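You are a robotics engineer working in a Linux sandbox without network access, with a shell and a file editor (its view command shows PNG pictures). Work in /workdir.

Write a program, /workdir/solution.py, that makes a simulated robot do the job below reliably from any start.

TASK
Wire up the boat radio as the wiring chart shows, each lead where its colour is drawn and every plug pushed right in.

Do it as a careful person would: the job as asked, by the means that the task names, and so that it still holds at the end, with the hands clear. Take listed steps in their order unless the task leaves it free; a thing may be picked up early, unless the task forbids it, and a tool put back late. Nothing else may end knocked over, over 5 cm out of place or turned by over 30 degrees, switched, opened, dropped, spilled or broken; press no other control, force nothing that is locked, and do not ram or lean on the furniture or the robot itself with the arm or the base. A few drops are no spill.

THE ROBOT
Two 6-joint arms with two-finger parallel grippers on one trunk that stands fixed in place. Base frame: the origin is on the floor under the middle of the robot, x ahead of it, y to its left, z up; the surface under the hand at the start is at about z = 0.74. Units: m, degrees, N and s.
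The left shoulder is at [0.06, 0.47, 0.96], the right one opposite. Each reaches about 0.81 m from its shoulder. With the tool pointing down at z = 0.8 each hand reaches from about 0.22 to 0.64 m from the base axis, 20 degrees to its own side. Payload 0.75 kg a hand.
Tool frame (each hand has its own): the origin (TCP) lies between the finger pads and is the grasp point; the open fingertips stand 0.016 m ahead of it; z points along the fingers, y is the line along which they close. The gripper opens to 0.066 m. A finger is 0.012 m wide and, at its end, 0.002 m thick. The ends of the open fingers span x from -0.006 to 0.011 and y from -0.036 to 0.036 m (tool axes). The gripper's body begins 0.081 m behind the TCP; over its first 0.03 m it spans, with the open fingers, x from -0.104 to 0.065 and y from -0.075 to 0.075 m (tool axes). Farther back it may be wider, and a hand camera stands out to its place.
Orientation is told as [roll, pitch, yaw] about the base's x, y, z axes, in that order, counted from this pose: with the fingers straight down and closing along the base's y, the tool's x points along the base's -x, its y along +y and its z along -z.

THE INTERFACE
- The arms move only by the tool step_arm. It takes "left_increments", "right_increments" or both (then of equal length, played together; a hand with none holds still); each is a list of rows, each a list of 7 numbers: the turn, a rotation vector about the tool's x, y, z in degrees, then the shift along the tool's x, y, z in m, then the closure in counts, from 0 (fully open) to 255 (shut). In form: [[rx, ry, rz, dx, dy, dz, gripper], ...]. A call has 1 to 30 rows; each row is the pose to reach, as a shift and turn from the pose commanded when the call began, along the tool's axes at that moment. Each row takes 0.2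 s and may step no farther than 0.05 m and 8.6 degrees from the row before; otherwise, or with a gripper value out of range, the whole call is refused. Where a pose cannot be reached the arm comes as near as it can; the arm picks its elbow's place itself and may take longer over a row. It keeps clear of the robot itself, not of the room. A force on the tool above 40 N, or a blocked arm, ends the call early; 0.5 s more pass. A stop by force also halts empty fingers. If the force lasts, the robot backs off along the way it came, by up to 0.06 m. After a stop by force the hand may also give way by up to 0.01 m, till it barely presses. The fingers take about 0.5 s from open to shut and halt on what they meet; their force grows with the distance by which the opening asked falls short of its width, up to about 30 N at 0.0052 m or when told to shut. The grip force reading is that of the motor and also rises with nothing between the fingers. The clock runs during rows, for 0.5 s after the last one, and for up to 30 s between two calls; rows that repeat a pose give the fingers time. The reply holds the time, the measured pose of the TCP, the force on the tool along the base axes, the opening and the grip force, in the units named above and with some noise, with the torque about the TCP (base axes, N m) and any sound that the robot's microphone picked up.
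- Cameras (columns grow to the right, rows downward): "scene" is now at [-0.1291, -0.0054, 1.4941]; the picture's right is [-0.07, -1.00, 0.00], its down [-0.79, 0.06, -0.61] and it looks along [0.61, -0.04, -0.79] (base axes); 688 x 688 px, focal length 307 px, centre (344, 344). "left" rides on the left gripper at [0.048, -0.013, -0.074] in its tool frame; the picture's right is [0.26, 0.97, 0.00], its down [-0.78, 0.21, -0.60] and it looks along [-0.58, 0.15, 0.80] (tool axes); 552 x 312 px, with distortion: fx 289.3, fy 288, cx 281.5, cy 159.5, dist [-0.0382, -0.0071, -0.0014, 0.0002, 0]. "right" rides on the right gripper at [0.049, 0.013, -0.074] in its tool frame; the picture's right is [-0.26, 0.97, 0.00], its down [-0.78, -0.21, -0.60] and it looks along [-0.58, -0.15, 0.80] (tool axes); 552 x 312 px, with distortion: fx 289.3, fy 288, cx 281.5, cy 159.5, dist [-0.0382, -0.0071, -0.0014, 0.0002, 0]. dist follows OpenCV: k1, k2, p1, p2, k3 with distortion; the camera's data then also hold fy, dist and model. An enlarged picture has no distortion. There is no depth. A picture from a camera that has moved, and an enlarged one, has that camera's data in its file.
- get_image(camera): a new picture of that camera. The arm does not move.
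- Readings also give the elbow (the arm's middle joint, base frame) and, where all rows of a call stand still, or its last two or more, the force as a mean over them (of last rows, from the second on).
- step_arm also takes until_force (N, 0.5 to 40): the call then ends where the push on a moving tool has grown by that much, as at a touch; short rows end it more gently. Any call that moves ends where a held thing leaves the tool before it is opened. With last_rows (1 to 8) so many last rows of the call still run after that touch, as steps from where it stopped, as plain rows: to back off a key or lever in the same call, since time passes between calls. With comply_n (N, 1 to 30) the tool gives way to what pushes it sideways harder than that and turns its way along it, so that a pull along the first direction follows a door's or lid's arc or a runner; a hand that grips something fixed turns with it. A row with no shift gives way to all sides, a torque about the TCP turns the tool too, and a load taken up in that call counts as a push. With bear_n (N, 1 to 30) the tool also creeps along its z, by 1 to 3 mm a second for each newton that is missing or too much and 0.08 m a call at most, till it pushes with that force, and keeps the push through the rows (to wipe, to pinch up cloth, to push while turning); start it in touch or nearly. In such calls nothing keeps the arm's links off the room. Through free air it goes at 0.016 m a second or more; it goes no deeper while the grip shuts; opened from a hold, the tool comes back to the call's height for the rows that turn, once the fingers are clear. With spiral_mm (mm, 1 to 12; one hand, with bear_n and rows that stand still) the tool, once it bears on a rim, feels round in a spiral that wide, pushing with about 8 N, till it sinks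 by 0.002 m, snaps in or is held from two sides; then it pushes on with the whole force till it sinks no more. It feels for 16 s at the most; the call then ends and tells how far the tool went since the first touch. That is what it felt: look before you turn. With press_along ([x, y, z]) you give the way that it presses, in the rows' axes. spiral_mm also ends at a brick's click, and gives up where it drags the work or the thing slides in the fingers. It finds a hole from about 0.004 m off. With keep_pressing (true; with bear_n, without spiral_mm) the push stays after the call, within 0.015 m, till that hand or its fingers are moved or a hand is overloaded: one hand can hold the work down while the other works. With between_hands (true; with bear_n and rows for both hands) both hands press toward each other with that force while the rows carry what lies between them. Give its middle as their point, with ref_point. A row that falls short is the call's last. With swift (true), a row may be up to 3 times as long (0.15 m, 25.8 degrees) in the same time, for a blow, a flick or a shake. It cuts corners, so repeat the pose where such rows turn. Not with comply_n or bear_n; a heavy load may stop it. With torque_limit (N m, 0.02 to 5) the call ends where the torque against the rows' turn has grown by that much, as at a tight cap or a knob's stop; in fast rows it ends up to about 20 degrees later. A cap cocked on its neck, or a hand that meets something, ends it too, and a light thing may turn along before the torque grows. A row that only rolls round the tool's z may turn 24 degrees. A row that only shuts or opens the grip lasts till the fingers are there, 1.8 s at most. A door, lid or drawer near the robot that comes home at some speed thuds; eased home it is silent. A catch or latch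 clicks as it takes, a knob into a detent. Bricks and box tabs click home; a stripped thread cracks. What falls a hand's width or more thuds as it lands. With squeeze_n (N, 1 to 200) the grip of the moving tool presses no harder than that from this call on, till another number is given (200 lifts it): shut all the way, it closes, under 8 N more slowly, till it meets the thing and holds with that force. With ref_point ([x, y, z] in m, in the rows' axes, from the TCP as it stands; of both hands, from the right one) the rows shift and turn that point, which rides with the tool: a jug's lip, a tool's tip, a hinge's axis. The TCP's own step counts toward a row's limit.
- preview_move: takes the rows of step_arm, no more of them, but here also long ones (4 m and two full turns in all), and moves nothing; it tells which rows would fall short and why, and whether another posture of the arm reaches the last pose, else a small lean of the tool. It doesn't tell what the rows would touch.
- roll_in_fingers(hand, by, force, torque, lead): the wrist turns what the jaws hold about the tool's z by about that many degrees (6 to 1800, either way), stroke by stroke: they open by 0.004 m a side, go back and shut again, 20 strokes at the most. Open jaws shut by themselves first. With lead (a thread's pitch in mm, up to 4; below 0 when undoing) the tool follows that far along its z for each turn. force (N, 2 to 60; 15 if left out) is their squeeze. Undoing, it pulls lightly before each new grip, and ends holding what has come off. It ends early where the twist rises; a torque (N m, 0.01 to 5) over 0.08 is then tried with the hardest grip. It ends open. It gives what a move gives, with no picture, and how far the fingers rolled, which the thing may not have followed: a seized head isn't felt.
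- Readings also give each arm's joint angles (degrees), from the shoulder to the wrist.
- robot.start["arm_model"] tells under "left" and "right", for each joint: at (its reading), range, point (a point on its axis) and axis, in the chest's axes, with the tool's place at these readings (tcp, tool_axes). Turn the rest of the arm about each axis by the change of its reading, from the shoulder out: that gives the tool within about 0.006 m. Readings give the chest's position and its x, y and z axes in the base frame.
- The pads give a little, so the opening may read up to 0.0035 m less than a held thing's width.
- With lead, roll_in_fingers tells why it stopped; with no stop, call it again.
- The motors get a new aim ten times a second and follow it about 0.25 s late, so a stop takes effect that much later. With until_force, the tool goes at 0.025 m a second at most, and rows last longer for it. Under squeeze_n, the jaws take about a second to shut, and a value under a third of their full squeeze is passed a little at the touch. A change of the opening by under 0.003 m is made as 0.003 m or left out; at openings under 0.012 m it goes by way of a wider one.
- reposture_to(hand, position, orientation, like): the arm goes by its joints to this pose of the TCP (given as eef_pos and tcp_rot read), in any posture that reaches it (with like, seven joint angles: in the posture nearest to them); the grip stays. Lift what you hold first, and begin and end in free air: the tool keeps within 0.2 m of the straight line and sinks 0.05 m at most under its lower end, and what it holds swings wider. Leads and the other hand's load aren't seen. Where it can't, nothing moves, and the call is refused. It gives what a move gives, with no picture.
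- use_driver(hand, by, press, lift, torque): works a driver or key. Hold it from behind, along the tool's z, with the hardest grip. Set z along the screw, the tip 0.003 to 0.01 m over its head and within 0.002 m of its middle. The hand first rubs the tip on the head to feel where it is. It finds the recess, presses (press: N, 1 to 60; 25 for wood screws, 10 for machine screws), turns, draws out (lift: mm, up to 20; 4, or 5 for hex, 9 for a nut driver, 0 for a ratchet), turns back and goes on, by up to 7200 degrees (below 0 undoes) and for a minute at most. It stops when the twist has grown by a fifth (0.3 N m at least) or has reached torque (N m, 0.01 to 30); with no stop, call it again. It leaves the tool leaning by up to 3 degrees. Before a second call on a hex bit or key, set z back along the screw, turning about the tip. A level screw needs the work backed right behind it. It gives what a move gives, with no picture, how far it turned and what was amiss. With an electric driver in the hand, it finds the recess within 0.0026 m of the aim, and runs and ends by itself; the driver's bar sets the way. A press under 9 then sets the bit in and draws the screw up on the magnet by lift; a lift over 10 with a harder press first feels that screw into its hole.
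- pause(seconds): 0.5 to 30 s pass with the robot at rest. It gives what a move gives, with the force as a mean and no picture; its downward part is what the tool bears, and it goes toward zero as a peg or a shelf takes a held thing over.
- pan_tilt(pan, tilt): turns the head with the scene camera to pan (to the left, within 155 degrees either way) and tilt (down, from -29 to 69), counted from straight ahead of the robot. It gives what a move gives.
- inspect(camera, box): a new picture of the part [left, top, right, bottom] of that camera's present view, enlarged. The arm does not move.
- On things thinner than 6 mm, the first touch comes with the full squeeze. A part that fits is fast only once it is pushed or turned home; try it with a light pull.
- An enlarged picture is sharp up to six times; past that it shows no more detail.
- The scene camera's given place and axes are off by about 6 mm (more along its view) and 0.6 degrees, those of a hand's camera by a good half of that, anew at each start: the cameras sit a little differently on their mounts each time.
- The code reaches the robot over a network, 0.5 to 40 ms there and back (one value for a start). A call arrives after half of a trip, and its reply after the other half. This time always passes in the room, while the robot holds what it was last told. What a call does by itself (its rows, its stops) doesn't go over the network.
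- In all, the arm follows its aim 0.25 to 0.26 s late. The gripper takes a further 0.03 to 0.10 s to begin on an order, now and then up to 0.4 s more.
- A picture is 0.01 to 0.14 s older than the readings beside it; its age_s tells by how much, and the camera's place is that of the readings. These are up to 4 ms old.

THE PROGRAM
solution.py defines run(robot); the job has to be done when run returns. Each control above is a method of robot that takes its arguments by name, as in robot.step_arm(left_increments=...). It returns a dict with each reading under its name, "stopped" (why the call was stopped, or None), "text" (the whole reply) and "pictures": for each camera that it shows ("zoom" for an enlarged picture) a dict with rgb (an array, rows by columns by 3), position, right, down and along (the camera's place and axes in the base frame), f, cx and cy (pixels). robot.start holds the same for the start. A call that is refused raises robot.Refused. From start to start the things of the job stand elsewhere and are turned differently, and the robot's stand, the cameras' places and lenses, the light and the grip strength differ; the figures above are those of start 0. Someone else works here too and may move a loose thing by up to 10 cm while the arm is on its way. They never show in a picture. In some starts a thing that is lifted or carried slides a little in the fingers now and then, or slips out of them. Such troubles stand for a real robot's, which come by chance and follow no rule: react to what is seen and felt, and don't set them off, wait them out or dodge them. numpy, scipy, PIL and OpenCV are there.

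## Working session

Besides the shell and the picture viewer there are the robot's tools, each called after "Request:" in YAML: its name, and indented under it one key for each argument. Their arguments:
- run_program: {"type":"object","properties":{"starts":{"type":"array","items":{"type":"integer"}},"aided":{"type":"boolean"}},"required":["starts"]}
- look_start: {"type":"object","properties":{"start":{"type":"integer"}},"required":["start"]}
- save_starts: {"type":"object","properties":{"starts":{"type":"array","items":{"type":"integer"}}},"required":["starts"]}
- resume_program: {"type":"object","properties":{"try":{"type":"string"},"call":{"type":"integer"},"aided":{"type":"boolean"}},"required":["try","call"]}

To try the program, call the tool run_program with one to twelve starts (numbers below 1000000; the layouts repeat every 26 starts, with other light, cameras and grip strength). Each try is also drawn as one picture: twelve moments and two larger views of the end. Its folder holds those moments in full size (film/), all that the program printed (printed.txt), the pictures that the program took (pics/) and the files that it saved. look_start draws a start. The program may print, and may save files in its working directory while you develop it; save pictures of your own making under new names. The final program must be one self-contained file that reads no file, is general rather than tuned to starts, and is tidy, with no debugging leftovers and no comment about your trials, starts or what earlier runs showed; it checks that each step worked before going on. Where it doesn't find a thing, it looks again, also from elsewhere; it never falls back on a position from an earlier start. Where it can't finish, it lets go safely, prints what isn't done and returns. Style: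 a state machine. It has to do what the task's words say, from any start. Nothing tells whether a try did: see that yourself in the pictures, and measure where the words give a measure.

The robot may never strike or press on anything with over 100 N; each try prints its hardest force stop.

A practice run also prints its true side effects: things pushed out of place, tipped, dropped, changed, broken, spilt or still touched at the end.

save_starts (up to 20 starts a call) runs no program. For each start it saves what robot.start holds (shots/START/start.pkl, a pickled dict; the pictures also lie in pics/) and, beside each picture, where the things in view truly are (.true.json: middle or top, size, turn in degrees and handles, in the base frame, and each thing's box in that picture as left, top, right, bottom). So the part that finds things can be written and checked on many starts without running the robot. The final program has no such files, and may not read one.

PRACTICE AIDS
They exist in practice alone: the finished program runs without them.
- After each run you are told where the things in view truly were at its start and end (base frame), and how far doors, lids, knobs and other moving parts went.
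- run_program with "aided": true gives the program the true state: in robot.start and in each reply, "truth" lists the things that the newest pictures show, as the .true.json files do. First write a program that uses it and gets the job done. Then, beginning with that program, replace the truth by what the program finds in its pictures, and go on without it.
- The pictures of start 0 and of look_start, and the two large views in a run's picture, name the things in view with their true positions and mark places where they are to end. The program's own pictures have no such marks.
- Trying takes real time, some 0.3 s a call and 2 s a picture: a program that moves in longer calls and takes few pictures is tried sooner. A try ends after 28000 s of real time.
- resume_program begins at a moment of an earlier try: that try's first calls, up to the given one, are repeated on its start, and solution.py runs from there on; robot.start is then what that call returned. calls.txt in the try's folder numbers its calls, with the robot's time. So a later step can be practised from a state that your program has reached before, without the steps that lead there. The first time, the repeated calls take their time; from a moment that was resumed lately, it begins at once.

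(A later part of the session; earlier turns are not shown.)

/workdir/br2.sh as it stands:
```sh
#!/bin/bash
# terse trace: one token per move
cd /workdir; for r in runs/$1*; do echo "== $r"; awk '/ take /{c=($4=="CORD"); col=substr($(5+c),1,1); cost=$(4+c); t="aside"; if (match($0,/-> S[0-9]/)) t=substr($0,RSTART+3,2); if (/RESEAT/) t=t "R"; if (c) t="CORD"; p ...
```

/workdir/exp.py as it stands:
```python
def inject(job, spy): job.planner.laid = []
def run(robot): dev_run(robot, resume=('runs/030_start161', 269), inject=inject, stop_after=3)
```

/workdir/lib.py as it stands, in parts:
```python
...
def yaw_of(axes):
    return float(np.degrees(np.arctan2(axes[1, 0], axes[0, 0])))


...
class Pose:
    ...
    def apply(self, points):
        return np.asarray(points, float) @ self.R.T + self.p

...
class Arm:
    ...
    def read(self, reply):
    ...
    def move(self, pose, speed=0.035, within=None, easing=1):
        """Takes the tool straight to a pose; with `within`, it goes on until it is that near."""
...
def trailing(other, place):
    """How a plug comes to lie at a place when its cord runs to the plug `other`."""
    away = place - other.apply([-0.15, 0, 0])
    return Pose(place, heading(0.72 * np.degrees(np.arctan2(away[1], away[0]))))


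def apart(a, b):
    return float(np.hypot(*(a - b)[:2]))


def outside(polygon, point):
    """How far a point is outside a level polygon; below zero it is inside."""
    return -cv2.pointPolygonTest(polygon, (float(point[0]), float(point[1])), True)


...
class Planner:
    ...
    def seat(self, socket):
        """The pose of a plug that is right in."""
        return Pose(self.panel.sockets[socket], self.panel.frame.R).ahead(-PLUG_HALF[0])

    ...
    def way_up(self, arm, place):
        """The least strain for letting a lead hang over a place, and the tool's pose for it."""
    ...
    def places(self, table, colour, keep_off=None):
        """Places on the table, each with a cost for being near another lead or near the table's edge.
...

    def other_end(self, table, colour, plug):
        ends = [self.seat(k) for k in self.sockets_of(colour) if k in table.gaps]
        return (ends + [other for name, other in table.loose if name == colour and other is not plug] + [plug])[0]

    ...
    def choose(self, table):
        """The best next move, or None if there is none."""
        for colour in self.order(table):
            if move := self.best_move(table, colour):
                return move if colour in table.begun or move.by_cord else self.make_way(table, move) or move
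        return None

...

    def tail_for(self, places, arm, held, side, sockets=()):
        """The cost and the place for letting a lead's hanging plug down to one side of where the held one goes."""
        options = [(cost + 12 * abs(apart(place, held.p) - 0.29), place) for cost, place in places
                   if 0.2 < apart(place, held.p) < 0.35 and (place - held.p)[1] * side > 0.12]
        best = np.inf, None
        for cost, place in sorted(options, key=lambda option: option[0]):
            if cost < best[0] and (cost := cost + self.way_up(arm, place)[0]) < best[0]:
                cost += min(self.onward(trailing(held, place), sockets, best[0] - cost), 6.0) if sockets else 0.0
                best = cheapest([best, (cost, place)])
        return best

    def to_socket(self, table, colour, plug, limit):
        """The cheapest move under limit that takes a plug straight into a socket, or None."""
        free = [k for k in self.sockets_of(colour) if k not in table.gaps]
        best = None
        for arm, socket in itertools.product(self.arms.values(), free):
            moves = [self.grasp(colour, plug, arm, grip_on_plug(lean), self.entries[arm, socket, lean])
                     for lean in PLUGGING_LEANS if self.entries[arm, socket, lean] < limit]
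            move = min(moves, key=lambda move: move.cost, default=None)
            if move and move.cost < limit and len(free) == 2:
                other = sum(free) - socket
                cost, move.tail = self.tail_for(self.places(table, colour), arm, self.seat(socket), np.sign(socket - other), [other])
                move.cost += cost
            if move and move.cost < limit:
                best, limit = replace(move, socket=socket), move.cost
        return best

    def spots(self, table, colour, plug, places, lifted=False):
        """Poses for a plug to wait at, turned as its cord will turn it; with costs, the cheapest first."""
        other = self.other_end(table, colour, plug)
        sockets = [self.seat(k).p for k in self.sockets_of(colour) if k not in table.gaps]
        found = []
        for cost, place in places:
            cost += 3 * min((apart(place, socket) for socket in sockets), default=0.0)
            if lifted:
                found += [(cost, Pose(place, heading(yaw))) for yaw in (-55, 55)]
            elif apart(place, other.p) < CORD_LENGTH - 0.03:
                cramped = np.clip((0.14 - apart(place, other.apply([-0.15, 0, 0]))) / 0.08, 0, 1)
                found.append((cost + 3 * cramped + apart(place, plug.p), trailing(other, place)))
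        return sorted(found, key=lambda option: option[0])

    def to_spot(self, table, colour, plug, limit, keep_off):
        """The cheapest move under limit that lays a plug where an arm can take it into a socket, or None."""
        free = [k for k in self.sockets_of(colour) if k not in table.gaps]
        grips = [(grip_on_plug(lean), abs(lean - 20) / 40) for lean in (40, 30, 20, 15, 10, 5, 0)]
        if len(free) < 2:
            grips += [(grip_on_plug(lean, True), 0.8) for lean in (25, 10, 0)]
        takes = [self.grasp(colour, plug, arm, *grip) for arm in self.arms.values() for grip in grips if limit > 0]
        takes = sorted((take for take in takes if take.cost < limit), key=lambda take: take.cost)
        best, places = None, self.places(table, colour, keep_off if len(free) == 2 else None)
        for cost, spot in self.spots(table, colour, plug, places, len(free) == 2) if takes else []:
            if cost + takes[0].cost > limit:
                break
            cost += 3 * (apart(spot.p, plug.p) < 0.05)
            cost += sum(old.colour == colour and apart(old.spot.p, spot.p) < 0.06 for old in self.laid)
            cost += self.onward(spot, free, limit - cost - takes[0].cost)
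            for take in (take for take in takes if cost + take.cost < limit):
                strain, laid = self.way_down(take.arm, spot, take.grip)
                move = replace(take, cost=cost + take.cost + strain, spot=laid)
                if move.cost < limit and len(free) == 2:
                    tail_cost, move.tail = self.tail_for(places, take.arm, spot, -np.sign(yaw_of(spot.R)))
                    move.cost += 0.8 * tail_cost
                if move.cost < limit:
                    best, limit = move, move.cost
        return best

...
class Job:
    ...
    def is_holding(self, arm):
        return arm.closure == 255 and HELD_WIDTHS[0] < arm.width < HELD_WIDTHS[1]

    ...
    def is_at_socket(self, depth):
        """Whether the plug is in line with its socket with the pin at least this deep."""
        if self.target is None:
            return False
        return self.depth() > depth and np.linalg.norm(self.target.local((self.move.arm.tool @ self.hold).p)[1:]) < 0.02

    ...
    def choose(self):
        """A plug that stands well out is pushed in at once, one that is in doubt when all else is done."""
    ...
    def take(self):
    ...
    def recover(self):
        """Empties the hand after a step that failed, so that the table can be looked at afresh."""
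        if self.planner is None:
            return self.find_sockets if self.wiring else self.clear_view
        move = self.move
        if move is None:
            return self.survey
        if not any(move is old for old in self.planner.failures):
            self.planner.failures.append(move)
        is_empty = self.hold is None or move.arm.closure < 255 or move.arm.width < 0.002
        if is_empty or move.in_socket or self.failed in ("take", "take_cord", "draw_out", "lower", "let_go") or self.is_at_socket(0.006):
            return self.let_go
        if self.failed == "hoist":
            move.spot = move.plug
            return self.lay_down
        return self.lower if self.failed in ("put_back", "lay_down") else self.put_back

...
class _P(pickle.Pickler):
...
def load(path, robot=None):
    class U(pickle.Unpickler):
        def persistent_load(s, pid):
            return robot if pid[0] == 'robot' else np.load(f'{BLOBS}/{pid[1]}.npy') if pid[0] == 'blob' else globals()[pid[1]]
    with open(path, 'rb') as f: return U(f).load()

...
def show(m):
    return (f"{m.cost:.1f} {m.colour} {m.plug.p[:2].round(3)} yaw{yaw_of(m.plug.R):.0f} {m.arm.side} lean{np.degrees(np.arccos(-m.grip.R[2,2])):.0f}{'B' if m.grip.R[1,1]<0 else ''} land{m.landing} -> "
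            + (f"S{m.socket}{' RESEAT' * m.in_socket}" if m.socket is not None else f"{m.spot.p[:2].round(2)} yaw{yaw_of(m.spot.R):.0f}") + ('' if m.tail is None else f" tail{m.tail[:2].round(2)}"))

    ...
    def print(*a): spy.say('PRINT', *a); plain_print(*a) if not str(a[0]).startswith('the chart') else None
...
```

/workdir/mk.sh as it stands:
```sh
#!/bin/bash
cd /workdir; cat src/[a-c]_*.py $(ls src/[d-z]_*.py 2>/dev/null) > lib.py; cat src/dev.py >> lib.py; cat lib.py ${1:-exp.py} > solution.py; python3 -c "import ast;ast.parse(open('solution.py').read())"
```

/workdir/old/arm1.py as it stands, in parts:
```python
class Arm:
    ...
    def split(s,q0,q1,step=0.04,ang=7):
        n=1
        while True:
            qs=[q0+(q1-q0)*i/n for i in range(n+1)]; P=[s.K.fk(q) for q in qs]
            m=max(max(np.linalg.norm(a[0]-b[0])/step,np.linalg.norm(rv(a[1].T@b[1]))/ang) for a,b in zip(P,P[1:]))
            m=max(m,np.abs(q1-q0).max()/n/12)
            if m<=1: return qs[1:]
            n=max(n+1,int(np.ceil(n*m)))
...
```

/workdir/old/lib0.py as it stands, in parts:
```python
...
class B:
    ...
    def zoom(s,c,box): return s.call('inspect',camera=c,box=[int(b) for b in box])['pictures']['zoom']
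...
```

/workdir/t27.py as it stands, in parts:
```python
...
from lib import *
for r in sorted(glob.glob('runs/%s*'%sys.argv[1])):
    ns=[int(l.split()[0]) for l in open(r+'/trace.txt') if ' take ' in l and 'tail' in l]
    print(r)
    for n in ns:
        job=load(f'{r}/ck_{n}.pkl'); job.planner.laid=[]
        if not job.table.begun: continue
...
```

View /workdir/v/m.png

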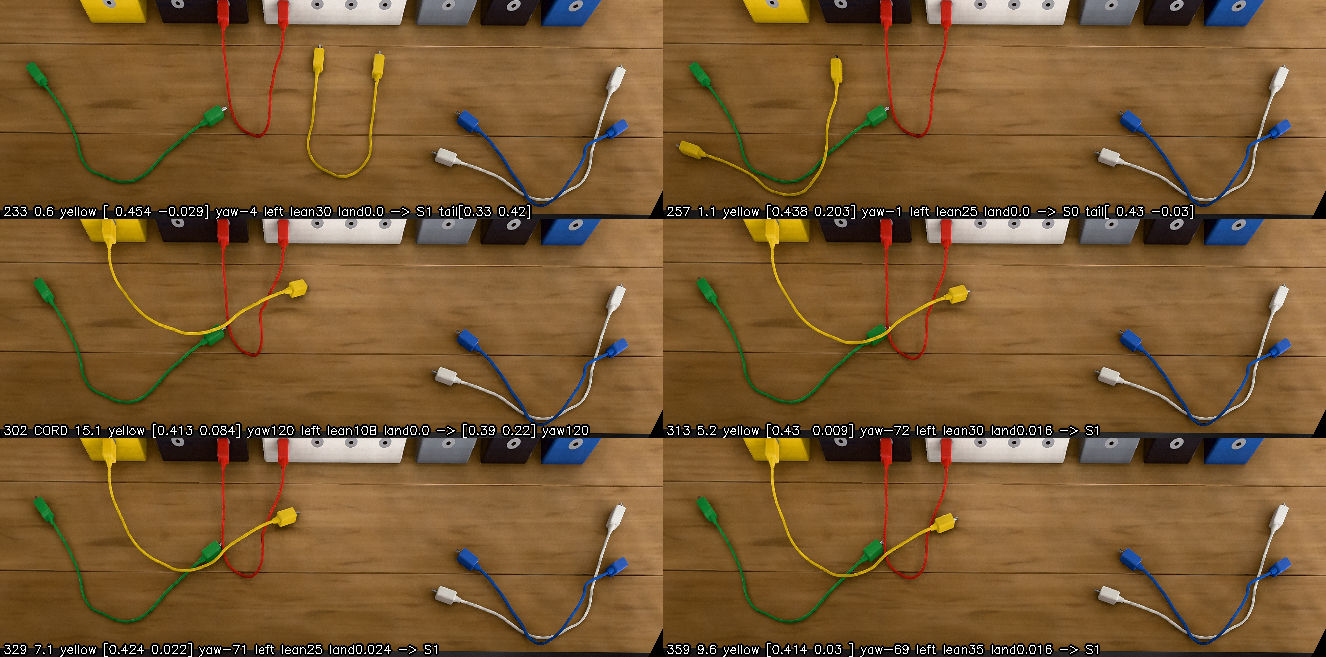

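```bash
cd /workdir && python3 - <<'E'
p='src/g_plan.py'; s=open(p).read()
s=s.replace('''    def other_end(self''','''    def draping(self, table, colour, place, other):
        """The cost of a plug at a place being tipped up by its cord, which runs over a hanging one to the plug `other`."""
        way = other.apply([-0.08, 0, 0]) - place
        neck = place + np.outer((0.05, 0.09), way) / max(np.linalg.norm(way), 0.09)
        return 1.5 * sum(any(outside(self.bights[name], point) < 0.005 for name in table.begun - {colour}) for point in neck)

    def other_end(self''')
s=s.replace('''    def tail_for(self, places, arm, held, side, sockets=()):
        """The cost and the place for letting a lead's hanging plug down to one side of where the held one goes."""
        options = [(cost + 12 * abs(apart(place, held.p) - 0.29), place) for cost, place in places
                   if 0.2 < apart(place, held.p) < 0.35 and (place - held.p)[1] * side > 0.12]
        best = np.inf, None
        for cost, place in sorted(options, key=lambda option: option[0]):
            if cost < best[0] and (cost := cost + self.way_up(arm, place)[0]) < best[0]:
''','''    def tail_for(self, table, move, places, held, side, sockets=()):
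        """The cost and the place for letting a lead's hanging plug down to one side of where the held one goes."""
        options = [(cost + 12 * abs(apart(place, held.p) - 0.29) + self.draping(table, move.colour, place, held), place)
                   for cost, place in places if 0.2 < apart(place, held.p) < 0.35 and (place - held.p)[1] * side > 0.12]
        best = np.inf, None
        for cost, place in sorted(options, key=lambda option: option[0]):
            if cost < best[0] and (cost := cost + self.way_up(move.arm, place)[0]) < best[0]:
''')
s=s.replace('''                other = sum(free) - socket
                cost, move.tail = self.tail_for(self.places(table, colour), arm, self.seat(socket), np.sign(socket - other), [other])
''','''                other, places = sum(free) - socket, self.places(table, colour)
                cost, move.tail = self.tail_for(table, move, places, self.seat(socket), np.sign(socket - other), [other])
''')
s=s.replace("self.tail_for(places, take.arm, spot, -np.sign(yaw_of(spot.R)))","self.tail_for(table, move, places, spot, -np.sign(yaw_of(spot.R)))")
s=s.replace('''                found.append((cost + 3 * cramped + apart(place, plug.p), trailing(other, place)))
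''','''                cost += 3 * cramped + self.draping(table, colour, place, other) + apart(place, plug.p)
                found.append((cost, trailing(other, place)))
''')
open(p,'w').write(s)
p='src/h_job.py'; s=open(p).read()
old=s[s.index("        is_empty = self.hold is None"):s.index('        if self.failed == "hoist":')]
new='''        if self.hold is None or move.arm.closure < 255 or move.arm.width < 0.002 or move.in_socket:
            return self.let_go
        if self.failed == "take":
            return self.put_back if self.is_holding(move.arm) and move.colour in self.table.begun else self.let_go
        if self.failed in ("take_cord", "draw_out", "lower", "let_go") or self.is_at_socket(0.006):
            return self.let_go
'''
s=s.replace(old,new)
open(p,'w').write(s)
E
./mk.sh; cat t13.py | head -30; cat > t28.py <<'E'
import sys,glob,re; sys.path.insert(0,'.')
from lib import *
for r in sorted(sum((glob.glob('runs/%s*'%a) for a in sys.argv[1:]),[])):
    ls=[l for l in open(r+'/trace.txt') if ' take ' in l]
    for l in ls:
        n=int(l.split()[0]); old=l.split(' take ')[1].strip().replace('CORD ','')
        job=load(f'{r}/ck_{n}.pkl'); job.planner.__dict__.setdefault('laid',[])
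        if not job.table.begun: continue
        job.choose(); new=show(job.move) if job.move else 'none'
        f=lambda s:re.sub(r' +',' ',re.sub(r' land\S+','',s))
        if old.split(' ',1)[1]!=new.split(' ',1)[-1]: print(r[5:],n,f(old),'\n     ==>',f(new))
E
timeout 550 python3 t28.py 032_start32 030_start107 030_start134 030_start53
```

```text
from ev import *
for r in runs(sys.argv[2:]):
    G,job=gauge(r); log,notes=load(r+'/log.pkl'); print(r); W=job.wiring
    P=Planner(job.arms,job.panel,W)
    for n in [n for n in notes if n['kind']=='survey'][::int(sys.argv[1])]:
        T=Table(n['views'],job.panel,W,{k:P.seat(k) for k in range(10)}); t=time.time(); m=P.choose(T)
        print(n['n'],''.join(map(str,T.gaps)),'top',' '.join(c[0]+':'+''.join(x[0] for x in T.lying_on(c)) for c in COLOURS if T.lying_on(c)),'| way',' '.join(c[0]+':'+''.join(x[0] for x in P.in_the_way(T,c)) for c in COLOURS if c not in T.begun and P.in_the_way(T,c)),'|',''.join(c[0] for c in P.order(T)),show(m) if m else None,'%.1fs'%(time.time()-t))
030_start134 368 6.5 green [0.431 0.4 ] yaw83 left lean20 -> [ 0.41 -0.05] yaw-55 tail[0.33 0.18] 
     ==> 7.0 green [0.431 0.4 ] yaw83 left lean20 -> [ 0.41 -0.05] yaw-55 tail[0.29 0.2 ]
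030_start53 304 0.6 red [0.423 0.108] yaw-20 left lean30 -> S3 tail[0.39 0.35] 
     ==> 1.4 red [0.423 0.108] yaw-20 left lean30 -> S2 tail[ 0.39 -0.07]
032_start32 257 1.1 yellow [0.438 0.203] yaw-1 left lean25 -> S0 tail[ 0.43 -0.03] 
     ==> 2.1 yellow [0.438 0.203] yaw-1 left lean30 -> S1 tail[0.35 0.42]
```

```bash
cd /workdir && echo 'def run(robot): dev_run(robot)' > exp.py; ./mk.sh; rm -rf old/v5; cp -r src old/v5; df -h . | tail -1; du -sh blobs runs
```

```text
/dev/vda        252G   12G   70G  15% /
7.5G	blobs
2.9G	runs
```

Request:
run_program:
  starts: [58,85,112,139,166,193,220,247,274,301,328,355]

```text
start 58: the program ran to its end; ended at 980 s after 613 calls; force stops 0; side effects: none; picture: runs/033_start58/film.png
truly, at the start (base frame, m): yellow radio lead middle [0.344, -0.065, 0.743]; yellow radio plug middle [0.458, -0.027, 0.748], turned -96.0 degrees; yellow radio plug middle [0.449, -0.123, 0.748], turned -96.0 degrees; red radio lead middle [0.329, 0.071, 0.743]; red radio plug middle [0.443, 0.106, 0.748], turned -96.0 degrees; red radio plug middle [0.432, 0.011, 0.748], turned -96.0 degrees; green radio lead middle [0.363, 0.238, 0.743]; green radio plug middle [0.48, 0.263, 0.748], turned -102.0 degrees; green radio plug middle [0.46, 0.169, 0.748], turned -102.0 degrees; white radio lead middle [0.27, -0.274, 0.743]; white radio plug middle [0.373, -0.213, 0.748], turned -83.0 degrees; white radio plug middle [0.385, -0.308, 0.748], turned -83.0 degrees; blue radio lead middle [0.244, -0.161, 0.743]; blue radio plug middle [0.31, -0.062, 0.748], turned -57.0 degrees; blue radio plug middle [0.362, -0.142, 0.748], turned -57.0 degrees
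truly, at the end (base frame, m): yellow radio lead middle [0.398, 0.246, 0.771]; yellow radio plug middle [0.505, 0.19, 0.78], turned -90.0 degrees; yellow radio plug middle [0.505, 0.295, 0.78], turned 90.0 degrees; red radio lead middle [0.398, 0.075, 0.771]; red radio plug middle [0.505, 0.028, 0.78], turned -90.0 degrees; red radio plug middle [0.505, 0.12, 0.78], turned 90.0 degrees; green radio lead middle [0.407, -0.125, 0.761]; green radio plug middle [0.505, -0.225, 0.78], turned 90.0 degrees; green radio plug middle [0.505, -0.024, 0.78], turned -85.0 degrees; white radio lead middle [0.415, -0.198, 0.763]; white radio plug middle [0.505, -0.076, 0.78], turned -89.0 degrees; white radio plug middle [0.505, -0.325, 0.78], turned -90.0 degrees; blue radio lead middle [0.427, -0.273, 0.77]; blue radio plug middle [0.505, -0.128, 0.78], turned -90.0 degrees; blue radio plug middle [0.505, -0.42, 0.78], turned -90.0 degrees
done: all ten plugs are right in

start 85: the program ran to its end; ended at 965 s after 590 calls; force stops 0; side effects: none; picture: runs/033_start85/film.png
truly, at the start (base frame, m): yellow radio lead middle [0.356, -0.044, 0.743]; yellow radio plug middle [0.463, 0.012, 0.748], turned -87.0 degrees; yellow radio plug middle [0.468, -0.083, 0.748], turned -87.0 degrees; red radio lead middle [0.302, 0.049, 0.744]; red radio plug middle [0.423, 0.058, 0.748], turned -109.0 degrees; red radio plug middle [0.388, -0.032, 0.748], turned -109.0 degrees; green radio lead middle [0.36, 0.235, 0.743]; green radio plug middle [0.443, 0.321, 0.748], turned -68.0 degrees; green radio plug middle [0.48, 0.232, 0.748], turned -68.0 degrees; white radio lead middle [0.315, -0.412, 0.743]; white radio plug middle [0.38, -0.311, 0.748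], turned -56.0 degrees; white radio plug middle [0.433, -0.391, 0.748], turned -56.0 degrees; blue radio lead middle [0.343, -0.262, 0.743]; blue radio plug middle [0.427, -0.18, 0.748], turned -67.0 degrees; blue radio plug middle [0.464, -0.268, 0.748], turned -67.0 degrees
truly, at the end (base frame, m): yellow radio lead middle [0.403, 0.247, 0.776]; yellow radio plug middle [0.505, 0.19, 0.78], turned -90.0 degrees; yellow radio plug middle [0.505, 0.295, 0.78], turned 64.0 degrees; red radio lead middle [0.402, 0.087, 0.765]; red radio plug middle [0.505, 0.028, 0.78], turned -90.0 degrees; red radio plug middle [0.505, 0.12, 0.78], turned 90.0 degrees; green radio lead middle [0.406, -0.117, 0.768]; green radio plug middle [0.505, -0.225, 0.78], turned -90.0 degrees; green radio plug middle [0.505, -0.024, 0.779], turned 90.0 degrees; white radio lead middle [0.415, -0.206, 0.777]; white radio plug middle [0.505, -0.325, 0.78], turned 90.0 degrees; white radio plug middle [0.505, -0.076, 0.78], turned -90.0 degrees; blue radio lead middle [0.43, -0.274, 0.762]; blue radio plug middle [0.505, -0.128, 0.78], turned -90.0 degrees; blue radio plug middle [0.505, -0.42, 0.78], turned -90.0 degrees
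take: the green plug sits badly in the fingers
done: all ten plugs are right in

start 112: the program ran to its end; ended at 1012 s after 623 calls; force stops 0; side effects: none; picture: runs/033_start112/film.png
truly, at the start (base frame, m): yellow radio lead middle [0.305, -0.087, 0.743]; yellow radio plug middle [0.387, 0.001, 0.748], turned -67.0 degrees; yellow radio plug middle [0.425, -0.087, 0.748], turned -66.0 degrees; red radio lead middle [0.347, 0.069, 0.743]; red radio plug middle [0.456, 0.119, 0.748], turned -89.0 degrees; red radio plug middle [0.458, 0.023, 0.748], turned -89.0 degrees; green radio lead middle [0.298, 0.351, 0.743]; green radio plug middle [0.414, 0.321, 0.748], turned -128.0 degrees; green radio plug middle [0.355, 0.245, 0.748], turned -128.0 degrees; white radio lead middle [0.355, -0.368, 0.743]; white radio plug middle [0.45, -0.295, 0.748], turned -76.0 degrees; white radio plug middle [0.474, -0.388, 0.748], turned -76.0 degrees; blue radio lead middle [0.257, -0.251, 0.743]; blue radio plug middle [0.324, -0.152, 0.748], turned -58.0 degrees; blue radio plug middle [0.375, -0.233, 0.748], turned -58.0 degrees
truly, at the end (base frame, m): yellow radio lead middle [0.403, 0.25, 0.776]; yellow radio plug middle [0.505, 0.19, 0.78], turned -90.0 degrees; yellow radio plug middle [0.505, 0.295, 0.78], turned -72.0 degrees; red radio lead middle [0.397, 0.073, 0.76]; red radio plug middle [0.505, 0.12, 0.78], turned -90.0 degrees; red radio plug middle [0.505, 0.028, 0.78], turned -90.0 degrees; green radio lead middle [0.409, -0.129, 0.77]; green radio plug middle [0.505, -0.225, 0.78], turned 97.0 degrees; green radio plug middle [0.505, -0.024, 0.78], turned -90.0 degrees; white radio lead middle [0.415, -0.205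, 0.774]; white radio plug middle [0.505, -0.076, 0.78], turned 90.0 degrees; white radio plug middle [0.505, -0.325, 0.78], turned -90.0 degrees; blue radio lead middle [0.43, -0.277, 0.775]; blue radio plug middle [0.505, -0.42, 0.78], turned 90.0 degrees; blue radio plug middle [0.505, -0.128, 0.78], turned -90.0 degrees
done: all ten plugs are right in

start 139: the program ran to its end; ended at 902 s after 550 calls; force stops 0; side effects: none; picture: runs/033_start139/film.png
truly, at the start (base frame, m): yellow radio lead middle [0.292, 0.031, 0.744]; yellow radio plug middle [0.391, 0.099, 0.748], turned -79.0 degrees; yellow radio plug middle [0.409, 0.004, 0.748], turned -79.0 degrees; red radio lead middle [0.297, -0.014, 0.743]; red radio plug middle [0.396, 0.054, 0.748], turned -79.0 degrees; red radio plug middle [0.414, -0.04, 0.748], turned -79.0 degrees; green radio lead middle [0.3, 0.224, 0.743]; green radio plug middle [0.358, 0.329, 0.748], turned -52.0 degrees; green radio plug middle [0.416, 0.253, 0.748], turned -52.0 degrees; white radio lead middle [0.276, -0.276, 0.744]; white radio plug middle [0.391, -0.307, 0.748], turned -133.0 degrees; white radio plug middle [0.33, -0.387, 0.748], turned -128.0 degrees; blue radio lead middle [0.328, -0.227, 0.743]; blue radio plug middle [0.395, -0.128, 0.748], turned -58.0 degrees; blue radio plug middle [0.446, -0.209, 0.748], turned -58.0 degrees; wiring chart middle [0.748, -0.111, 0.948], turned -96.0 degrees
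truly, at the end (base frame, m): yellow radio lead middle [0.403, 0.248, 0.776]; yellow radio plug middle [0.505, 0.19, 0.78], turned -90.0 degrees; yellow radio plug middle [0.505, 0.295, 0.78], turned -88.0 degrees; red radio lead middle [0.397, 0.075, 0.76]; red radio plug middle [0.505, 0.12, 0.78], turned -90.0 degrees; red radio plug middle [0.505, 0.028, 0.78], turned -90.0 degrees; green radio lead middle [0.409, -0.119, 0.77]; green radio plug middle [0.505, -0.225, 0.78], turned -90.0 degrees; green radio plug middle [0.505, -0.024, 0.78], turned -89.0 degrees; white radio lead middle [0.415, -0.206, 0.776]; white radio plug middle [0.505, -0.325, 0.78], turned 90.0 degrees; white radio plug middle [0.505, -0.076, 0.78], turned -90.0 degrees; blue radio lead middle [0.43, -0.274, 0.762]; blue radio plug middle [0.505, -0.128, 0.78], turned -90.0 degrees; blue radio plug middle [0.505, -0.42, 0.78], turned -90.0 degrees
done: all ten plugs are right in

start 166: the program ran to its end; ended at 1023 s after 631 calls; force stops 0; side effects: none; picture: runs/033_start166/film.png
truly, at the start (base frame, m): yellow radio lead middle [0.313, -0.06, 0.743]; yellow radio plug middle [0.416, 0.001, 0.748], turned -83.0 degrees; yellow radio plug middle [0.427, -0.094, 0.748], turned -83.0 degrees; red radio lead middle [0.34, 0.141, 0.743]; red radio plug middle [0.458, 0.147, 0.748], turned -108.0 degrees; red radio plug middle [0.428, 0.058, 0.748], turned -111.0 degrees; green radio lead middle [0.355, 0.251, 0.744]; green radio plug middle [0.428, 0.343, 0.748], turned -59.0 degrees; green radio plug middle [0.476, 0.261, 0.748], turned -65.0 degrees; white radio lead middle [0.319, -0.396, 0.743]; white radio plug middle [0.422, -0.335,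 0.748], turned -83.0 degrees; white radio plug middle [0.434, -0.43, 0.748], turned -83.0 degrees; blue radio lead middle [0.353, -0.274, 0.743]; blue radio plug middle [0.423, -0.177, 0.748], turned -59.0 degrees; blue radio plug middle [0.472, -0.26, 0.748], turned -59.0 degrees
truly, at the end (base frame, m): yellow radio lead middle [0.398, 0.246, 0.771]; yellow radio plug middle [0.505, 0.19, 0.78], turned -90.0 degrees; yellow radio plug middle [0.505, 0.295, 0.78], turned 90.0 degrees; red radio lead middle [0.398, 0.075, 0.771]; red radio plug middle [0.505, 0.028, 0.78], turned -90.0 degrees; red radio plug middle [0.505, 0.12, 0.78], turned 90.0 degrees; green radio lead middle [0.419, -0.142, 0.772]; green radio plug middle [0.505, -0.225, 0.78], turned 111.0 degrees; green radio plug middle [0.505, -0.024, 0.78], turned -90.0 degrees; white radio lead middle [0.413, -0.195, 0.779]; white radio plug middle [0.505, -0.325, 0.78], turned 90.0 degrees; white radio plug middle [0.505, -0.076, 0.78], turned -90.0 degrees; blue radio lead middle [0.43, -0.277, 0.771]; blue radio plug middle [0.505, -0.42, 0.78], turned 90.0 degrees; blue radio plug middle [0.505, -0.128, 0.78], turned -90.0 degrees
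done: all ten plugs are right in

start 193: the program ran to its end; ended at 1052 s after 654 calls; force stops 0; side effects: none; picture: runs/033_start193/film.png
truly, at the start (base frame, m): yellow radio lead middle [0.301, -0.098, 0.743]; yellow radio plug middle [0.389, -0.018, 0.748], turned -71.0 degrees; yellow radio plug middle [0.42, -0.109, 0.748], turned -71.0 degrees; red radio lead middle [0.309, 0.079, 0.743]; red radio plug middle [0.411, 0.142, 0.748], turned -82.0 degrees; red radio plug middle [0.424, 0.047, 0.748], turned -82.0 degrees; green radio lead middle [0.295, 0.319, 0.743]; green radio plug middle [0.414, 0.33, 0.748], turned -108.0 degrees; green radio plug middle [0.384, 0.239, 0.748], turned -108.0 degrees; white radio lead middle [0.285, -0.402, 0.743]; white radio plug middle [0.354, -0.304, 0.748], turned -59.0 degrees; white radio plug middle [0.404, -0.386, 0.748], turned -59.0 degrees; blue radio lead middle [0.308, -0.237, 0.743]; blue radio plug middle [0.399, -0.159, 0.748], turned -73.0 degrees; blue radio plug middle [0.427, -0.251, 0.748], turned -73.0 degrees
truly, at the end (base frame, m): yellow radio lead middle [0.398, 0.245, 0.771]; yellow radio plug middle [0.505, 0.19, 0.78], turned -90.0 degrees; yellow radio plug middle [0.505, 0.295, 0.78], turned 90.0 degrees; red radio lead middle [0.402, 0.076, 0.776]; red radio plug middle [0.505, 0.028, 0.78], turned -90.0 degrees; red radio plug middle [0.505, 0.12, 0.78], turned 81.0 degrees; green radio lead middle [0.406, -0.127, 0.76]; green radio plug middle [0.505, -0.024, 0.78], turned 121.0 degrees; green radio plug middle [0.505, -0.225, 0.78], turned -90.0 degrees; white radio lead middle [0.415, -0.205, 0.774]; white radio plug middle [0.505, -0.076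, 0.78], turned 90.0 degrees; white radio plug middle [0.505, -0.325, 0.78], turned -90.0 degrees; blue radio lead middle [0.427, -0.274, 0.768]; blue radio plug middle [0.505, -0.128, 0.78], turned -90.0 degrees; blue radio plug middle [0.505, -0.42, 0.78], turned -90.0 degrees
done: all ten plugs are right in

start 220: the program ran to its end; ended at 24 s after 34 calls; force stops 0; side effects: none; picture: runs/033_start220/film.png
truly, at the start (base frame, m): yellow radio lead middle [0.306, 0.0, 0.744]; yellow radio plug middle [0.423, 0.021, 0.748], turned -104.0 degrees; yellow radio plug middle [0.404, -0.07, 0.748], turned -102.0 degrees; red radio lead middle [0.295, 0.046, 0.744]; red radio plug middle [0.356, 0.15, 0.748], turned -51.0 degrees; red radio plug middle [0.408, 0.077, 0.748], turned -53.0 degrees; green radio lead middle [0.288, 0.312, 0.743]; green radio plug middle [0.403, 0.347, 0.748], turned -97.0 degrees; green radio plug middle [0.391, 0.251, 0.748], turned -97.0 degrees; white radio lead middle [0.292, -0.275, 0.744]; white radio plug middle [0.393, -0.211, 0.748], turned -83.0 degrees; white radio plug middle [0.408, -0.306, 0.748], turned -81.0 degrees; blue radio lead middle [0.344, -0.186, 0.743]; blue radio plug middle [0.448, -0.126, 0.748], turned -83.0 degrees; blue radio plug middle [0.459, -0.221, 0.748], turned -84.0 degrees
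truly, at the end (base frame, m): yellow radio lead middle [0.306, 0.0, 0.744]; yellow radio plug middle [0.423, 0.021, 0.748], turned -104.0 degrees; yellow radio plug middle [0.404, -0.07, 0.748], turned -102.0 degrees; red radio lead middle [0.295, 0.046, 0.744]; red radio plug middle [0.356, 0.15, 0.748], turned -51.0 degrees; red radio plug middle [0.408, 0.077, 0.748], turned -53.0 degrees; green radio lead middle [0.288, 0.312, 0.743]; green radio plug middle [0.403, 0.347, 0.748], turned -97.0 degrees; green radio plug middle [0.391, 0.251, 0.748], turned -97.0 degrees; white radio lead middle [0.292, -0.275, 0.744]; white radio plug middle [0.393, -0.211, 0.748], turned -83.0 degrees; white radio plug middle [0.408, -0.306, 0.748], turned -81.0 degrees; blue radio lead middle [0.344, -0.186, 0.743]; blue radio plug middle [0.448, -0.126, 0.748], turned -83.0 degrees; blue radio plug middle [0.459, -0.221, 0.748], turned -84.0 degrees
the wiring chart cannot be read
not done: no lead is plugged in

start 247: the program ran to its end; ended at 1096 s after 675 calls; force stops 1, the hardest at 40 N; side effects: none; picture: runs/033_start247/film.png
truly, at the start (base frame, m): yellow radio lead middle [0.321, -0.044, 0.744]; yellow radio plug middle [0.422, 0.021, 0.748], turned -81.0 degrees; yellow radio plug middle [0.437, -0.074, 0.748], turned -81.0 degrees; red radio lead middle [0.361, 0.111, 0.743]; red radio plug middle [0.467, 0.167, 0.748], turned -86.0 degrees; red radio plug middle [0.474, 0.071, 0.748], turned -86.0 degrees; green radio lead middle [0.297, 0.249, 0.743]; green radio plug middle [0.365, 0.348, 0.748], turned -58.0 degrees; green radio plug middle [0.416, 0.266, 0.748], turned -58.0 degrees; white radio lead middle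 [0.282, -0.4, 0.743]; white radio plug middle [0.352, -0.302, 0.748], turned -59.0 degrees; white radio plug middle [0.401, -0.384, 0.748], turned -59.0 degrees; blue radio lead middle [0.343, -0.121, 0.744]; blue radio plug middle [0.462, -0.128, 0.748], turned -117.0 degrees; blue radio plug middle [0.419, -0.213, 0.748], turned -117.0 degrees
truly, at the end (base frame, m): yellow radio lead middle [0.397, 0.242, 0.766]; yellow radio plug middle [0.505, 0.295, 0.78], turned -90.0 degrees; yellow radio plug middle [0.505, 0.19, 0.78], turned -81.0 degrees; red radio lead middle [0.402, 0.071, 0.776]; red radio plug middle [0.505, 0.028, 0.78], turned 124.0 degrees; red radio plug middle [0.505, 0.12, 0.78], turned -90.0 degrees; green radio lead middle [0.406, -0.127, 0.76]; green radio plug middle [0.505, -0.024, 0.78], turned -99.0 degrees; green radio plug middle [0.505, -0.225, 0.78], turned -90.0 degrees; white radio lead middle [0.415, -0.206, 0.777]; white radio plug middle [0.505, -0.325, 0.78], turned 90.0 degrees; white radio plug middle [0.505, -0.076, 0.78], turned -90.0 degrees; blue radio lead middle [0.427, -0.274, 0.769]; blue radio plug middle [0.505, -0.128, 0.78], turned -90.0 degrees; blue radio plug middle [0.505, -0.42, 0.78], turned -90.0 degrees
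take: the yellow plug is not in the fingers (they are 0.0187 m apart)
done: all ten plugs are right in

start 274: the program ran to its end; ended at 1029 s after 632 calls; force stops 0; side effects: none; picture: runs/033_start274/film.png
truly, at the start (base frame, m): yellow radio lead middle [0.296, -0.067, 0.743]; yellow radio plug middle [0.383, 0.015, 0.748], turned -70.0 degrees; yellow radio plug middle [0.416, -0.075, 0.748], turned -70.0 degrees; red radio lead middle [0.341, -0.001, 0.744]; red radio plug middle [0.435, 0.072, 0.748], turned -75.0 degrees; red radio plug middle [0.459, -0.021, 0.748], turned -75.0 degrees; green radio lead middle [0.372, 0.332, 0.743]; green radio plug middle [0.492, 0.331, 0.748], turned -114.0 degrees; green radio plug middle [0.452, 0.243, 0.748], turned -114.0 degrees; white radio lead middle [0.396, -0.487, 0.743]; white radio plug middle [0.476, -0.398, 0.748], turned -65.0 degrees; white radio plug middle [0.516, -0.485, 0.748], turned -65.0 degrees; blue radio lead middle [0.297, -0.209, 0.743]; blue radio plug middle [0.384, -0.126, 0.748], turned -70.0 degrees; blue radio plug middle [0.417, -0.216, 0.748], turned -70.0 degrees
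truly, at the end (base frame, m): yellow radio lead middle [0.397, 0.243, 0.76]; yellow radio plug middle [0.505, 0.295, 0.78], turned -90.0 degrees; yellow radio plug middle [0.505, 0.19, 0.78], turned -90.0 degrees; red radio lead middle [0.397, 0.078, 0.763]; red radio plug middle [0.505, 0.12, 0.78], turned -77.0 degrees; red radio plug middle [0.505, 0.028, 0.78], turned -90.0 degrees; green radio lead middle [0.406, -0.124, 0.764]; green radio plug middle [0.505, -0.225, 0.78], turned 90.0 degrees; green radio plug middle [0.505, -0.024, 0.78], turned 90.0 degrees; white radio lead middle [0.415, -0.205, 0.772]; white radio plug middle [0.505, -0.076, 0.78], turned 90.0 degrees; white radio plug middle [0.505, -0.325, 0.78], turned -90.0 degrees; blue radio lead middle [0.43, -0.274, 0.762]; blue radio plug middle [0.505, -0.128, 0.78], turned -90.0 degrees; blue radio plug middle [0.505, -0.42, 0.78], turned -90.0 degrees
line_up: the white plug sits badly in the fingers
done: all ten plugs are right in

start 301: the program ran to its end; ended at 798 s after 495 calls; force stops 0; side effects: none; picture: runs/033_start301/film.png
truly, at the start (base frame, m): yellow radio lead middle [0.332, 0.007, 0.743]; yellow radio plug middle [0.451, 0.024, 0.748], turned -106.0 degrees; yellow radio plug middle [0.425, -0.068, 0.748], turned -105.0 degrees; red radio lead middle [0.312, 0.175, 0.743]; red radio plug middle [0.432, 0.163, 0.748], turned -119.0 degrees; red radio plug middle [0.385, 0.08, 0.748], turned -119.0 degrees; green radio lead middle [0.296, 0.313, 0.743]; green radio plug middle [0.405, 0.364, 0.748], turned -88.0 degrees; green radio plug middle [0.407, 0.268, 0.748], turned -88.0 degrees; white radio lead middle [0.274, -0.392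, 0.743]; white radio plug middle [0.382, -0.339, 0.748], turned -88.0 degrees; white radio plug middle [0.386, -0.435, 0.748], turned -88.0 degrees; blue radio lead middle [0.335, -0.13, 0.743]; blue radio plug middle [0.453, -0.148, 0.748], turned -122.0 degrees; blue radio plug middle [0.402, -0.23, 0.748], turned -122.0 degrees
truly, at the end (base frame, m): yellow radio lead middle [0.398, 0.245, 0.77]; yellow radio plug middle [0.505, 0.19, 0.78], turned -90.0 degrees; yellow radio plug middle [0.505, 0.295, 0.78], turned 90.0 degrees; red radio lead middle [0.398, 0.073, 0.772]; red radio plug middle [0.505, 0.028, 0.78], turned 90.0 degrees; red radio plug middle [0.505, 0.12, 0.78], turned -90.0 degrees; green radio lead middle [0.417, -0.145, 0.767]; green radio plug middle [0.505, -0.225, 0.78], turned 90.0 degrees; green radio plug middle [0.505, -0.024, 0.78], turned -90.0 degrees; white radio lead middle [0.413, -0.195, 0.773]; white radio plug middle [0.505, -0.325, 0.78], turned 90.0 degrees; white radio plug middle [0.505, -0.076, 0.78], turned -90.0 degrees; blue radio lead middle [0.433, -0.277, 0.77]; blue radio plug middle [0.505, -0.42, 0.78], turned 90.0 degrees; blue radio plug middle [0.505, -0.128, 0.78], turned -90.0 degrees
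done: all ten plugs are right in

start 328: the program ran to its end; ended at 1024 s after 634 calls; force stops 0; side effects: none; picture: runs/033_start328/film.png
truly, at the start (base frame, m): yellow radio lead middle [0.321, -0.013, 0.743]; yellow radio plug middle [0.441, -0.021, 0.748], turned -118.0 degrees; yellow radio plug middle [0.397, -0.106, 0.748], turned -117.0 degrees; red radio lead middle [0.3, 0.134, 0.743]; red radio plug middle [0.418, 0.155, 0.748], turned -103.0 degrees; red radio plug middle [0.396, 0.062, 0.748], turned -103.0 degrees; green radio lead middle [0.378, 0.388, 0.743]; green radio plug middle [0.495, 0.358, 0.748], turned -128.0 degrees; green radio plug middle [0.435, 0.283, 0.748], turned -128.0 degrees; white radio lead middle [0.273, -0.428, 0.743]; white radio plug middle [0.343, -0.331, 0.748], turned -60.0 degrees; white radio plug middle [0.392, -0.414, 0.748], turned -60.0 degrees; blue radio lead middle [0.291, -0.223, 0.743]; blue radio plug middle [0.4, -0.174, 0.748], turned -89.0 degrees; blue radio plug middle [0.401, -0.27, 0.748], turned -89.0 degrees
truly, at the end (base frame, m): yellow radio lead middle [0.398, 0.245, 0.771]; yellow radio plug middle [0.505, 0.19, 0.78], turned -90.0 degrees; yellow radio plug middle [0.505, 0.295, 0.78], turned 90.0 degrees; red radio lead middle [0.397, 0.072, 0.76]; red radio plug middle [0.505, 0.12, 0.78], turned -90.0 degrees; red radio plug middle [0.505, 0.028, 0.78], turned -90.0 degrees; green radio lead middle [0.406, -0.124, 0.762]; green radio plug middle [0.505, -0.225, 0.78], turned 90.0 degrees; green radio plug middle [0.505, -0.024, 0.78], turned 90.0 degrees; white radio lead middle [0.417, -0.205, 0.768]; white radio plug middle [0.505, -0.325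, 0.78], turned 92.0 degrees; white radio plug middle [0.505, -0.076, 0.78], turned -90.0 degrees; blue radio lead middle [0.43, -0.274, 0.762]; blue radio plug middle [0.505, -0.128, 0.78], turned -90.0 degrees; blue radio plug middle [0.505, -0.42, 0.78], turned -90.0 degrees
done: all ten plugs are right in

start 355: the program ran to its end; ended at 960 s after 595 calls; force stops 1, the hardest at 40 N; side effects: none; picture: runs/033_start355/film.png
truly, at the start (base frame, m): yellow radio lead middle [0.294, -0.045, 0.744]; yellow radio plug middle [0.41, -0.014, 0.748], turned -98.0 degrees; yellow radio plug middle [0.395, -0.109, 0.748], turned -98.0 degrees; red radio lead middle [0.365, 0.107, 0.743]; red radio plug middle [0.477, 0.149, 0.748], turned -93.0 degrees; red radio plug middle [0.472, 0.053, 0.748], turned -93.0 degrees; green radio lead middle [0.296, 0.239, 0.743]; green radio plug middle [0.4, 0.297, 0.748], turned -85.0 degrees; green radio plug middle [0.41, 0.202, 0.748], turned -84.0 degrees; white radio lead middle [0.277, -0.356, 0.743]; white radio plug middle [0.395, -0.334, 0.748], turned -103.0 degrees; white radio plug middle [0.373, -0.428, 0.748], turned -103.0 degrees; blue radio lead middle [0.349, -0.091, 0.743]; blue radio plug middle [0.468, -0.077, 0.748], turned -107.0 degrees; blue radio plug middle [0.44, -0.169, 0.748], turned -107.0 degrees
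truly, at the end (base frame, m): yellow radio lead middle [0.403, 0.247, 0.776]; yellow radio plug middle [0.505, 0.19, 0.78], turned -90.0 degrees; yellow radio plug middle [0.505, 0.295, 0.78], turned -72.0 degrees; red radio lead middle [0.398, 0.075, 0.771]; red radio plug middle [0.505, 0.028, 0.78], turned -90.0 degrees; red radio plug middle [0.505, 0.12, 0.78], turned 90.0 degrees; green radio lead middle [0.407, -0.13, 0.765]; green radio plug middle [0.505, -0.225, 0.78], turned 90.0 degrees; green radio plug middle [0.505, -0.024, 0.78], turned -90.0 degrees; white radio lead middle [0.414, -0.2, 0.766]; white radio plug middle [0.505, -0.325, 0.78], turned 90.0 degrees; white radio plug middle [0.505, -0.076, 0.78], turned 90.0 degrees; blue radio lead middle [0.429, -0.274, 0.763]; blue radio plug middle [0.505, -0.128, 0.78], turned -90.0 degrees; blue radio plug middle [0.505, -0.42, 0.78], turned -90.0 degrees
done: all ten plugs are right in
```

```bash
cd /workdir && ./br2.sh 033
```

```text
== runs/033_start112
 47:baside 72:gaside 95:gaside(7.3) 118:yaside 143:gS4 187:gS7 226:baside 249:rS3 288:rS2 327:waside 349:wS5 393:wS8 431:bS6 474:bS9 511:yS1 557:yS0 596:yS1R !!done: all ten plugs are right in
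 gaps 0:-0.1 1:0.9 2:0.3 3:-0.0 4:0.3 5:-0.5 6:-0.2 7:-0.2 8:-0.7 9:-0.6 loose cpu 1.1
== runs/033_start139
 44 55.5 SLOW choose 6.7 44:waside 67:waside 89:bS6 129:bS9 169:gaside 193:wS5 239:wS8 277:yS1 323:yS0 359:rS2 400:rS3 442:gaside 465:gS7 510:gS4 !!done: all ten plugs are right in
 gaps 0:-0.3 1:0.3 2:-0.0 3:0.2 4:0.2 5:-0.3 6:-0.2 7:-0.3 8:-0.5 9:-0.5 loose cpu 1.0
== runs/033_start166
 44:baside 69:gaside 93 140.2 SLOW choose 8.4 93:gaside(7.5) 116:rS3 161:rS2 200:yS1 241:yS0 279:gS4 325:gS7 361:baside(7.1) 385:waside 410:bS6 454:bS9 492:wS5 536:wS8 576:yS1R 604:yS0R !!done: all ten plugs are right in
 gaps 0:0.9 1:1.2 2:-0.2 3:0.0 4:0.5 5:-0.3 6:-0.3 7:-0.4 8:-0.5 9:-0.6 loose cpu 1.1
== runs/033_start193
 44:waside 67:rS3 109:rS2 149:gaside 173:gaside(7.4) 197:yS1 243:yS0 283:waside 306:baside 329:gaside(8.1) 352:gS4 396:gS7 437:bS6 482:bS9 520:wS5 564:wS8 601:yS0R 628:yS1R !!done: all ten plugs are right in
 gaps 0:0.1 1:1.3 2:-0.1 3:0.2 4:-0.0 5:-0.5 6:-0.1 7:-0.5 8:-0.5 9:-0.7 loose cpu 1.0
== runs/033_start220
 !!the wiring chart cannot be read !!not done: no lead is plugged in

== runs/033_start247
 44:waside 67:baside 89:gaside 112:yaside(8.6) 136 220.2 SLOW choose 6.7 136:yaside 158:gaside 181:gS4 227:gS7 265:bS6 306:bS9 343:wS5 390:wS8 428:yS1 STOP(the force on the tool passed its limit at 40 N () !!take: the yellow plug is not in the fingers (they are 0.0187 442:yS1 484:yS0 524:rS2 562:rS3 599:yS1R 625:yS0R 648:gS4R !!done: all ten plugs are right in
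 gaps 0:0.6 1:0.9 2:-0.1 3:-0.1 4:-0.9 5:-0.7 6:-0.4 7:-0.5 8:-0.7 9:-0.6 loose cpu 0.9
== runs/033_start274
 44:wCORD(13.3) 62:waside(7.5) 87:bS6 131:bS9 169:raside 192:raside 214:gaside 236:yS0 279:yS1 316:gaside 339:gS7 381:gS4 421:rS2 466:rS3 502:wS5 !!line_up: the white plug sits badly in the fingers 526:wS5 569:wS8 605:yS1R !!done: all ten plugs are right in
 gaps 0:0.7 1:1.3 2:0.3 3:0.1 4:0.6 5:-0.3 6:0.1 7:-0.1 8:-0.5 9:-0.2 loose cpu 1.1
== runs/033_start301
 44:waside 68:bS6 109:bS9 145:gaside 168:yS1+ 224:yS0 263:gS4 304:gS7 340:rS2 380:rS3 416:wS5 457:wS8 !!done: all ten plugs are right in
 gaps 0:0.3 1:-0.0 2:-0.3 3:-0.1 4:-0.3 5:-0.5 6:-0.3 7:-0.1 8:-0.7 9:-0.6 loose cpu 0.8
== runs/033_start328
 44:bS6 86:bS9 124:gaside 147:gaside 172:rS3 217:rS2 260:yS1 305:yS0 346:gaside(8.3) 368:gS4 414:gS7 452:waside 477:waside 501:wS5 546:wS8 582:yS0R 607:yS1R !!done: all ten plugs are right in
 gaps 0:1.0 1:1.2 2:-0.1 3:0.2 4:0.2 5:-0.6 6:-0.1 7:-0.4 8:-0.7 9:-0.6 loose cpu 1.0
== runs/033_start355
 58:rS3 102:rS2 142:gaside 166:yS1 STOP(the force on the tool passed its limit at 40 N () 208:yS0 245:waside 268:bS6 309:bS9 346:gaside 370:gS4 414:gS7 453:wS5 504:wS8 541:yS0R 568:yS1R !!done: all ten plugs are right in
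 gaps 0:0.9 1:0.9 2:-0.1 3:-0.0 4:-0.0 5:-0.6 6:-0.4 7:-0.3 8:-0.8 9:-0.4 loose cpu 1.1
== runs/033_start58
 44:waside 69:baside 93:gaside 116:rS3 162:rS2 201:yS1 245:yS0 289:gaside 313:gS4 357:gS7 394:wS5 435:wS8 474:bS6++++ 539:bS9 581:yS1R !!done: all ten plugs are right in
 gaps 0:0.7 1:1.2 2:0.2 3:0.2 4:0.2 5:-0.2 6:0.2 7:-0.1 8:0.0 9:-0.5 loose cpu 1.0
== runs/033_start85
 44:waside 69:bS6 114:bS9 151:rS3 191:rS2 229:gaside 252:yS1 297:yS0 336:gaside 361:gS7 !!take: the green plug sits badly in the fingers 378:gaside(7.7) 400:gS7 442:gS4 480:wS5 523:wS8 564:yS1R !!done: all ten plugs are right in
 gaps 0:0.5 1:1.0 2:0.1 3:-0.0 4:0.6 5:-0.2 6:-0.2 7:0.4 8:-0.6 9:-0.3 loose cpu 0.9
```

```bash
cd /workdir && ls runs/033_start220/pics | grep png | tr '\n' ' '; python3 - <<'E'
import cv2,glob,numpy as np
a=sorted(glob.glob('runs/033_start220/pics/*zoom.png')); b=sorted(glob.glob('runs/033_start355/pics/*zoom.png'))
ims=[cv2.imread(p) for p in (a[0],a[1],b[0],b[1])]
cv2.imwrite('v/m.png',np.vstack([np.hstack(ims[:2]),np.hstack(ims[2:])]))
E
```

```text
000_left.png 000_right.png 000_scene.png 002_left.png 006_right.png 009_scene.png 010_zoom.png 011_zoom.png 012_zoom.png 013_zoom.png 014_zoom.png 016_scene.png 017_zoom.png 018_zoom.png 019_zoom.png 020_zoom.png 021_zoom.png 023_scene.png 024_zoom.png 025_zoom.png 026_zoom.png 027_zoom.png 028_zoom.png 030_scene.png 031_zoom.png 032_zoom.png 033_zoom.png 034_zoom.png 035_zoom.png 
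```

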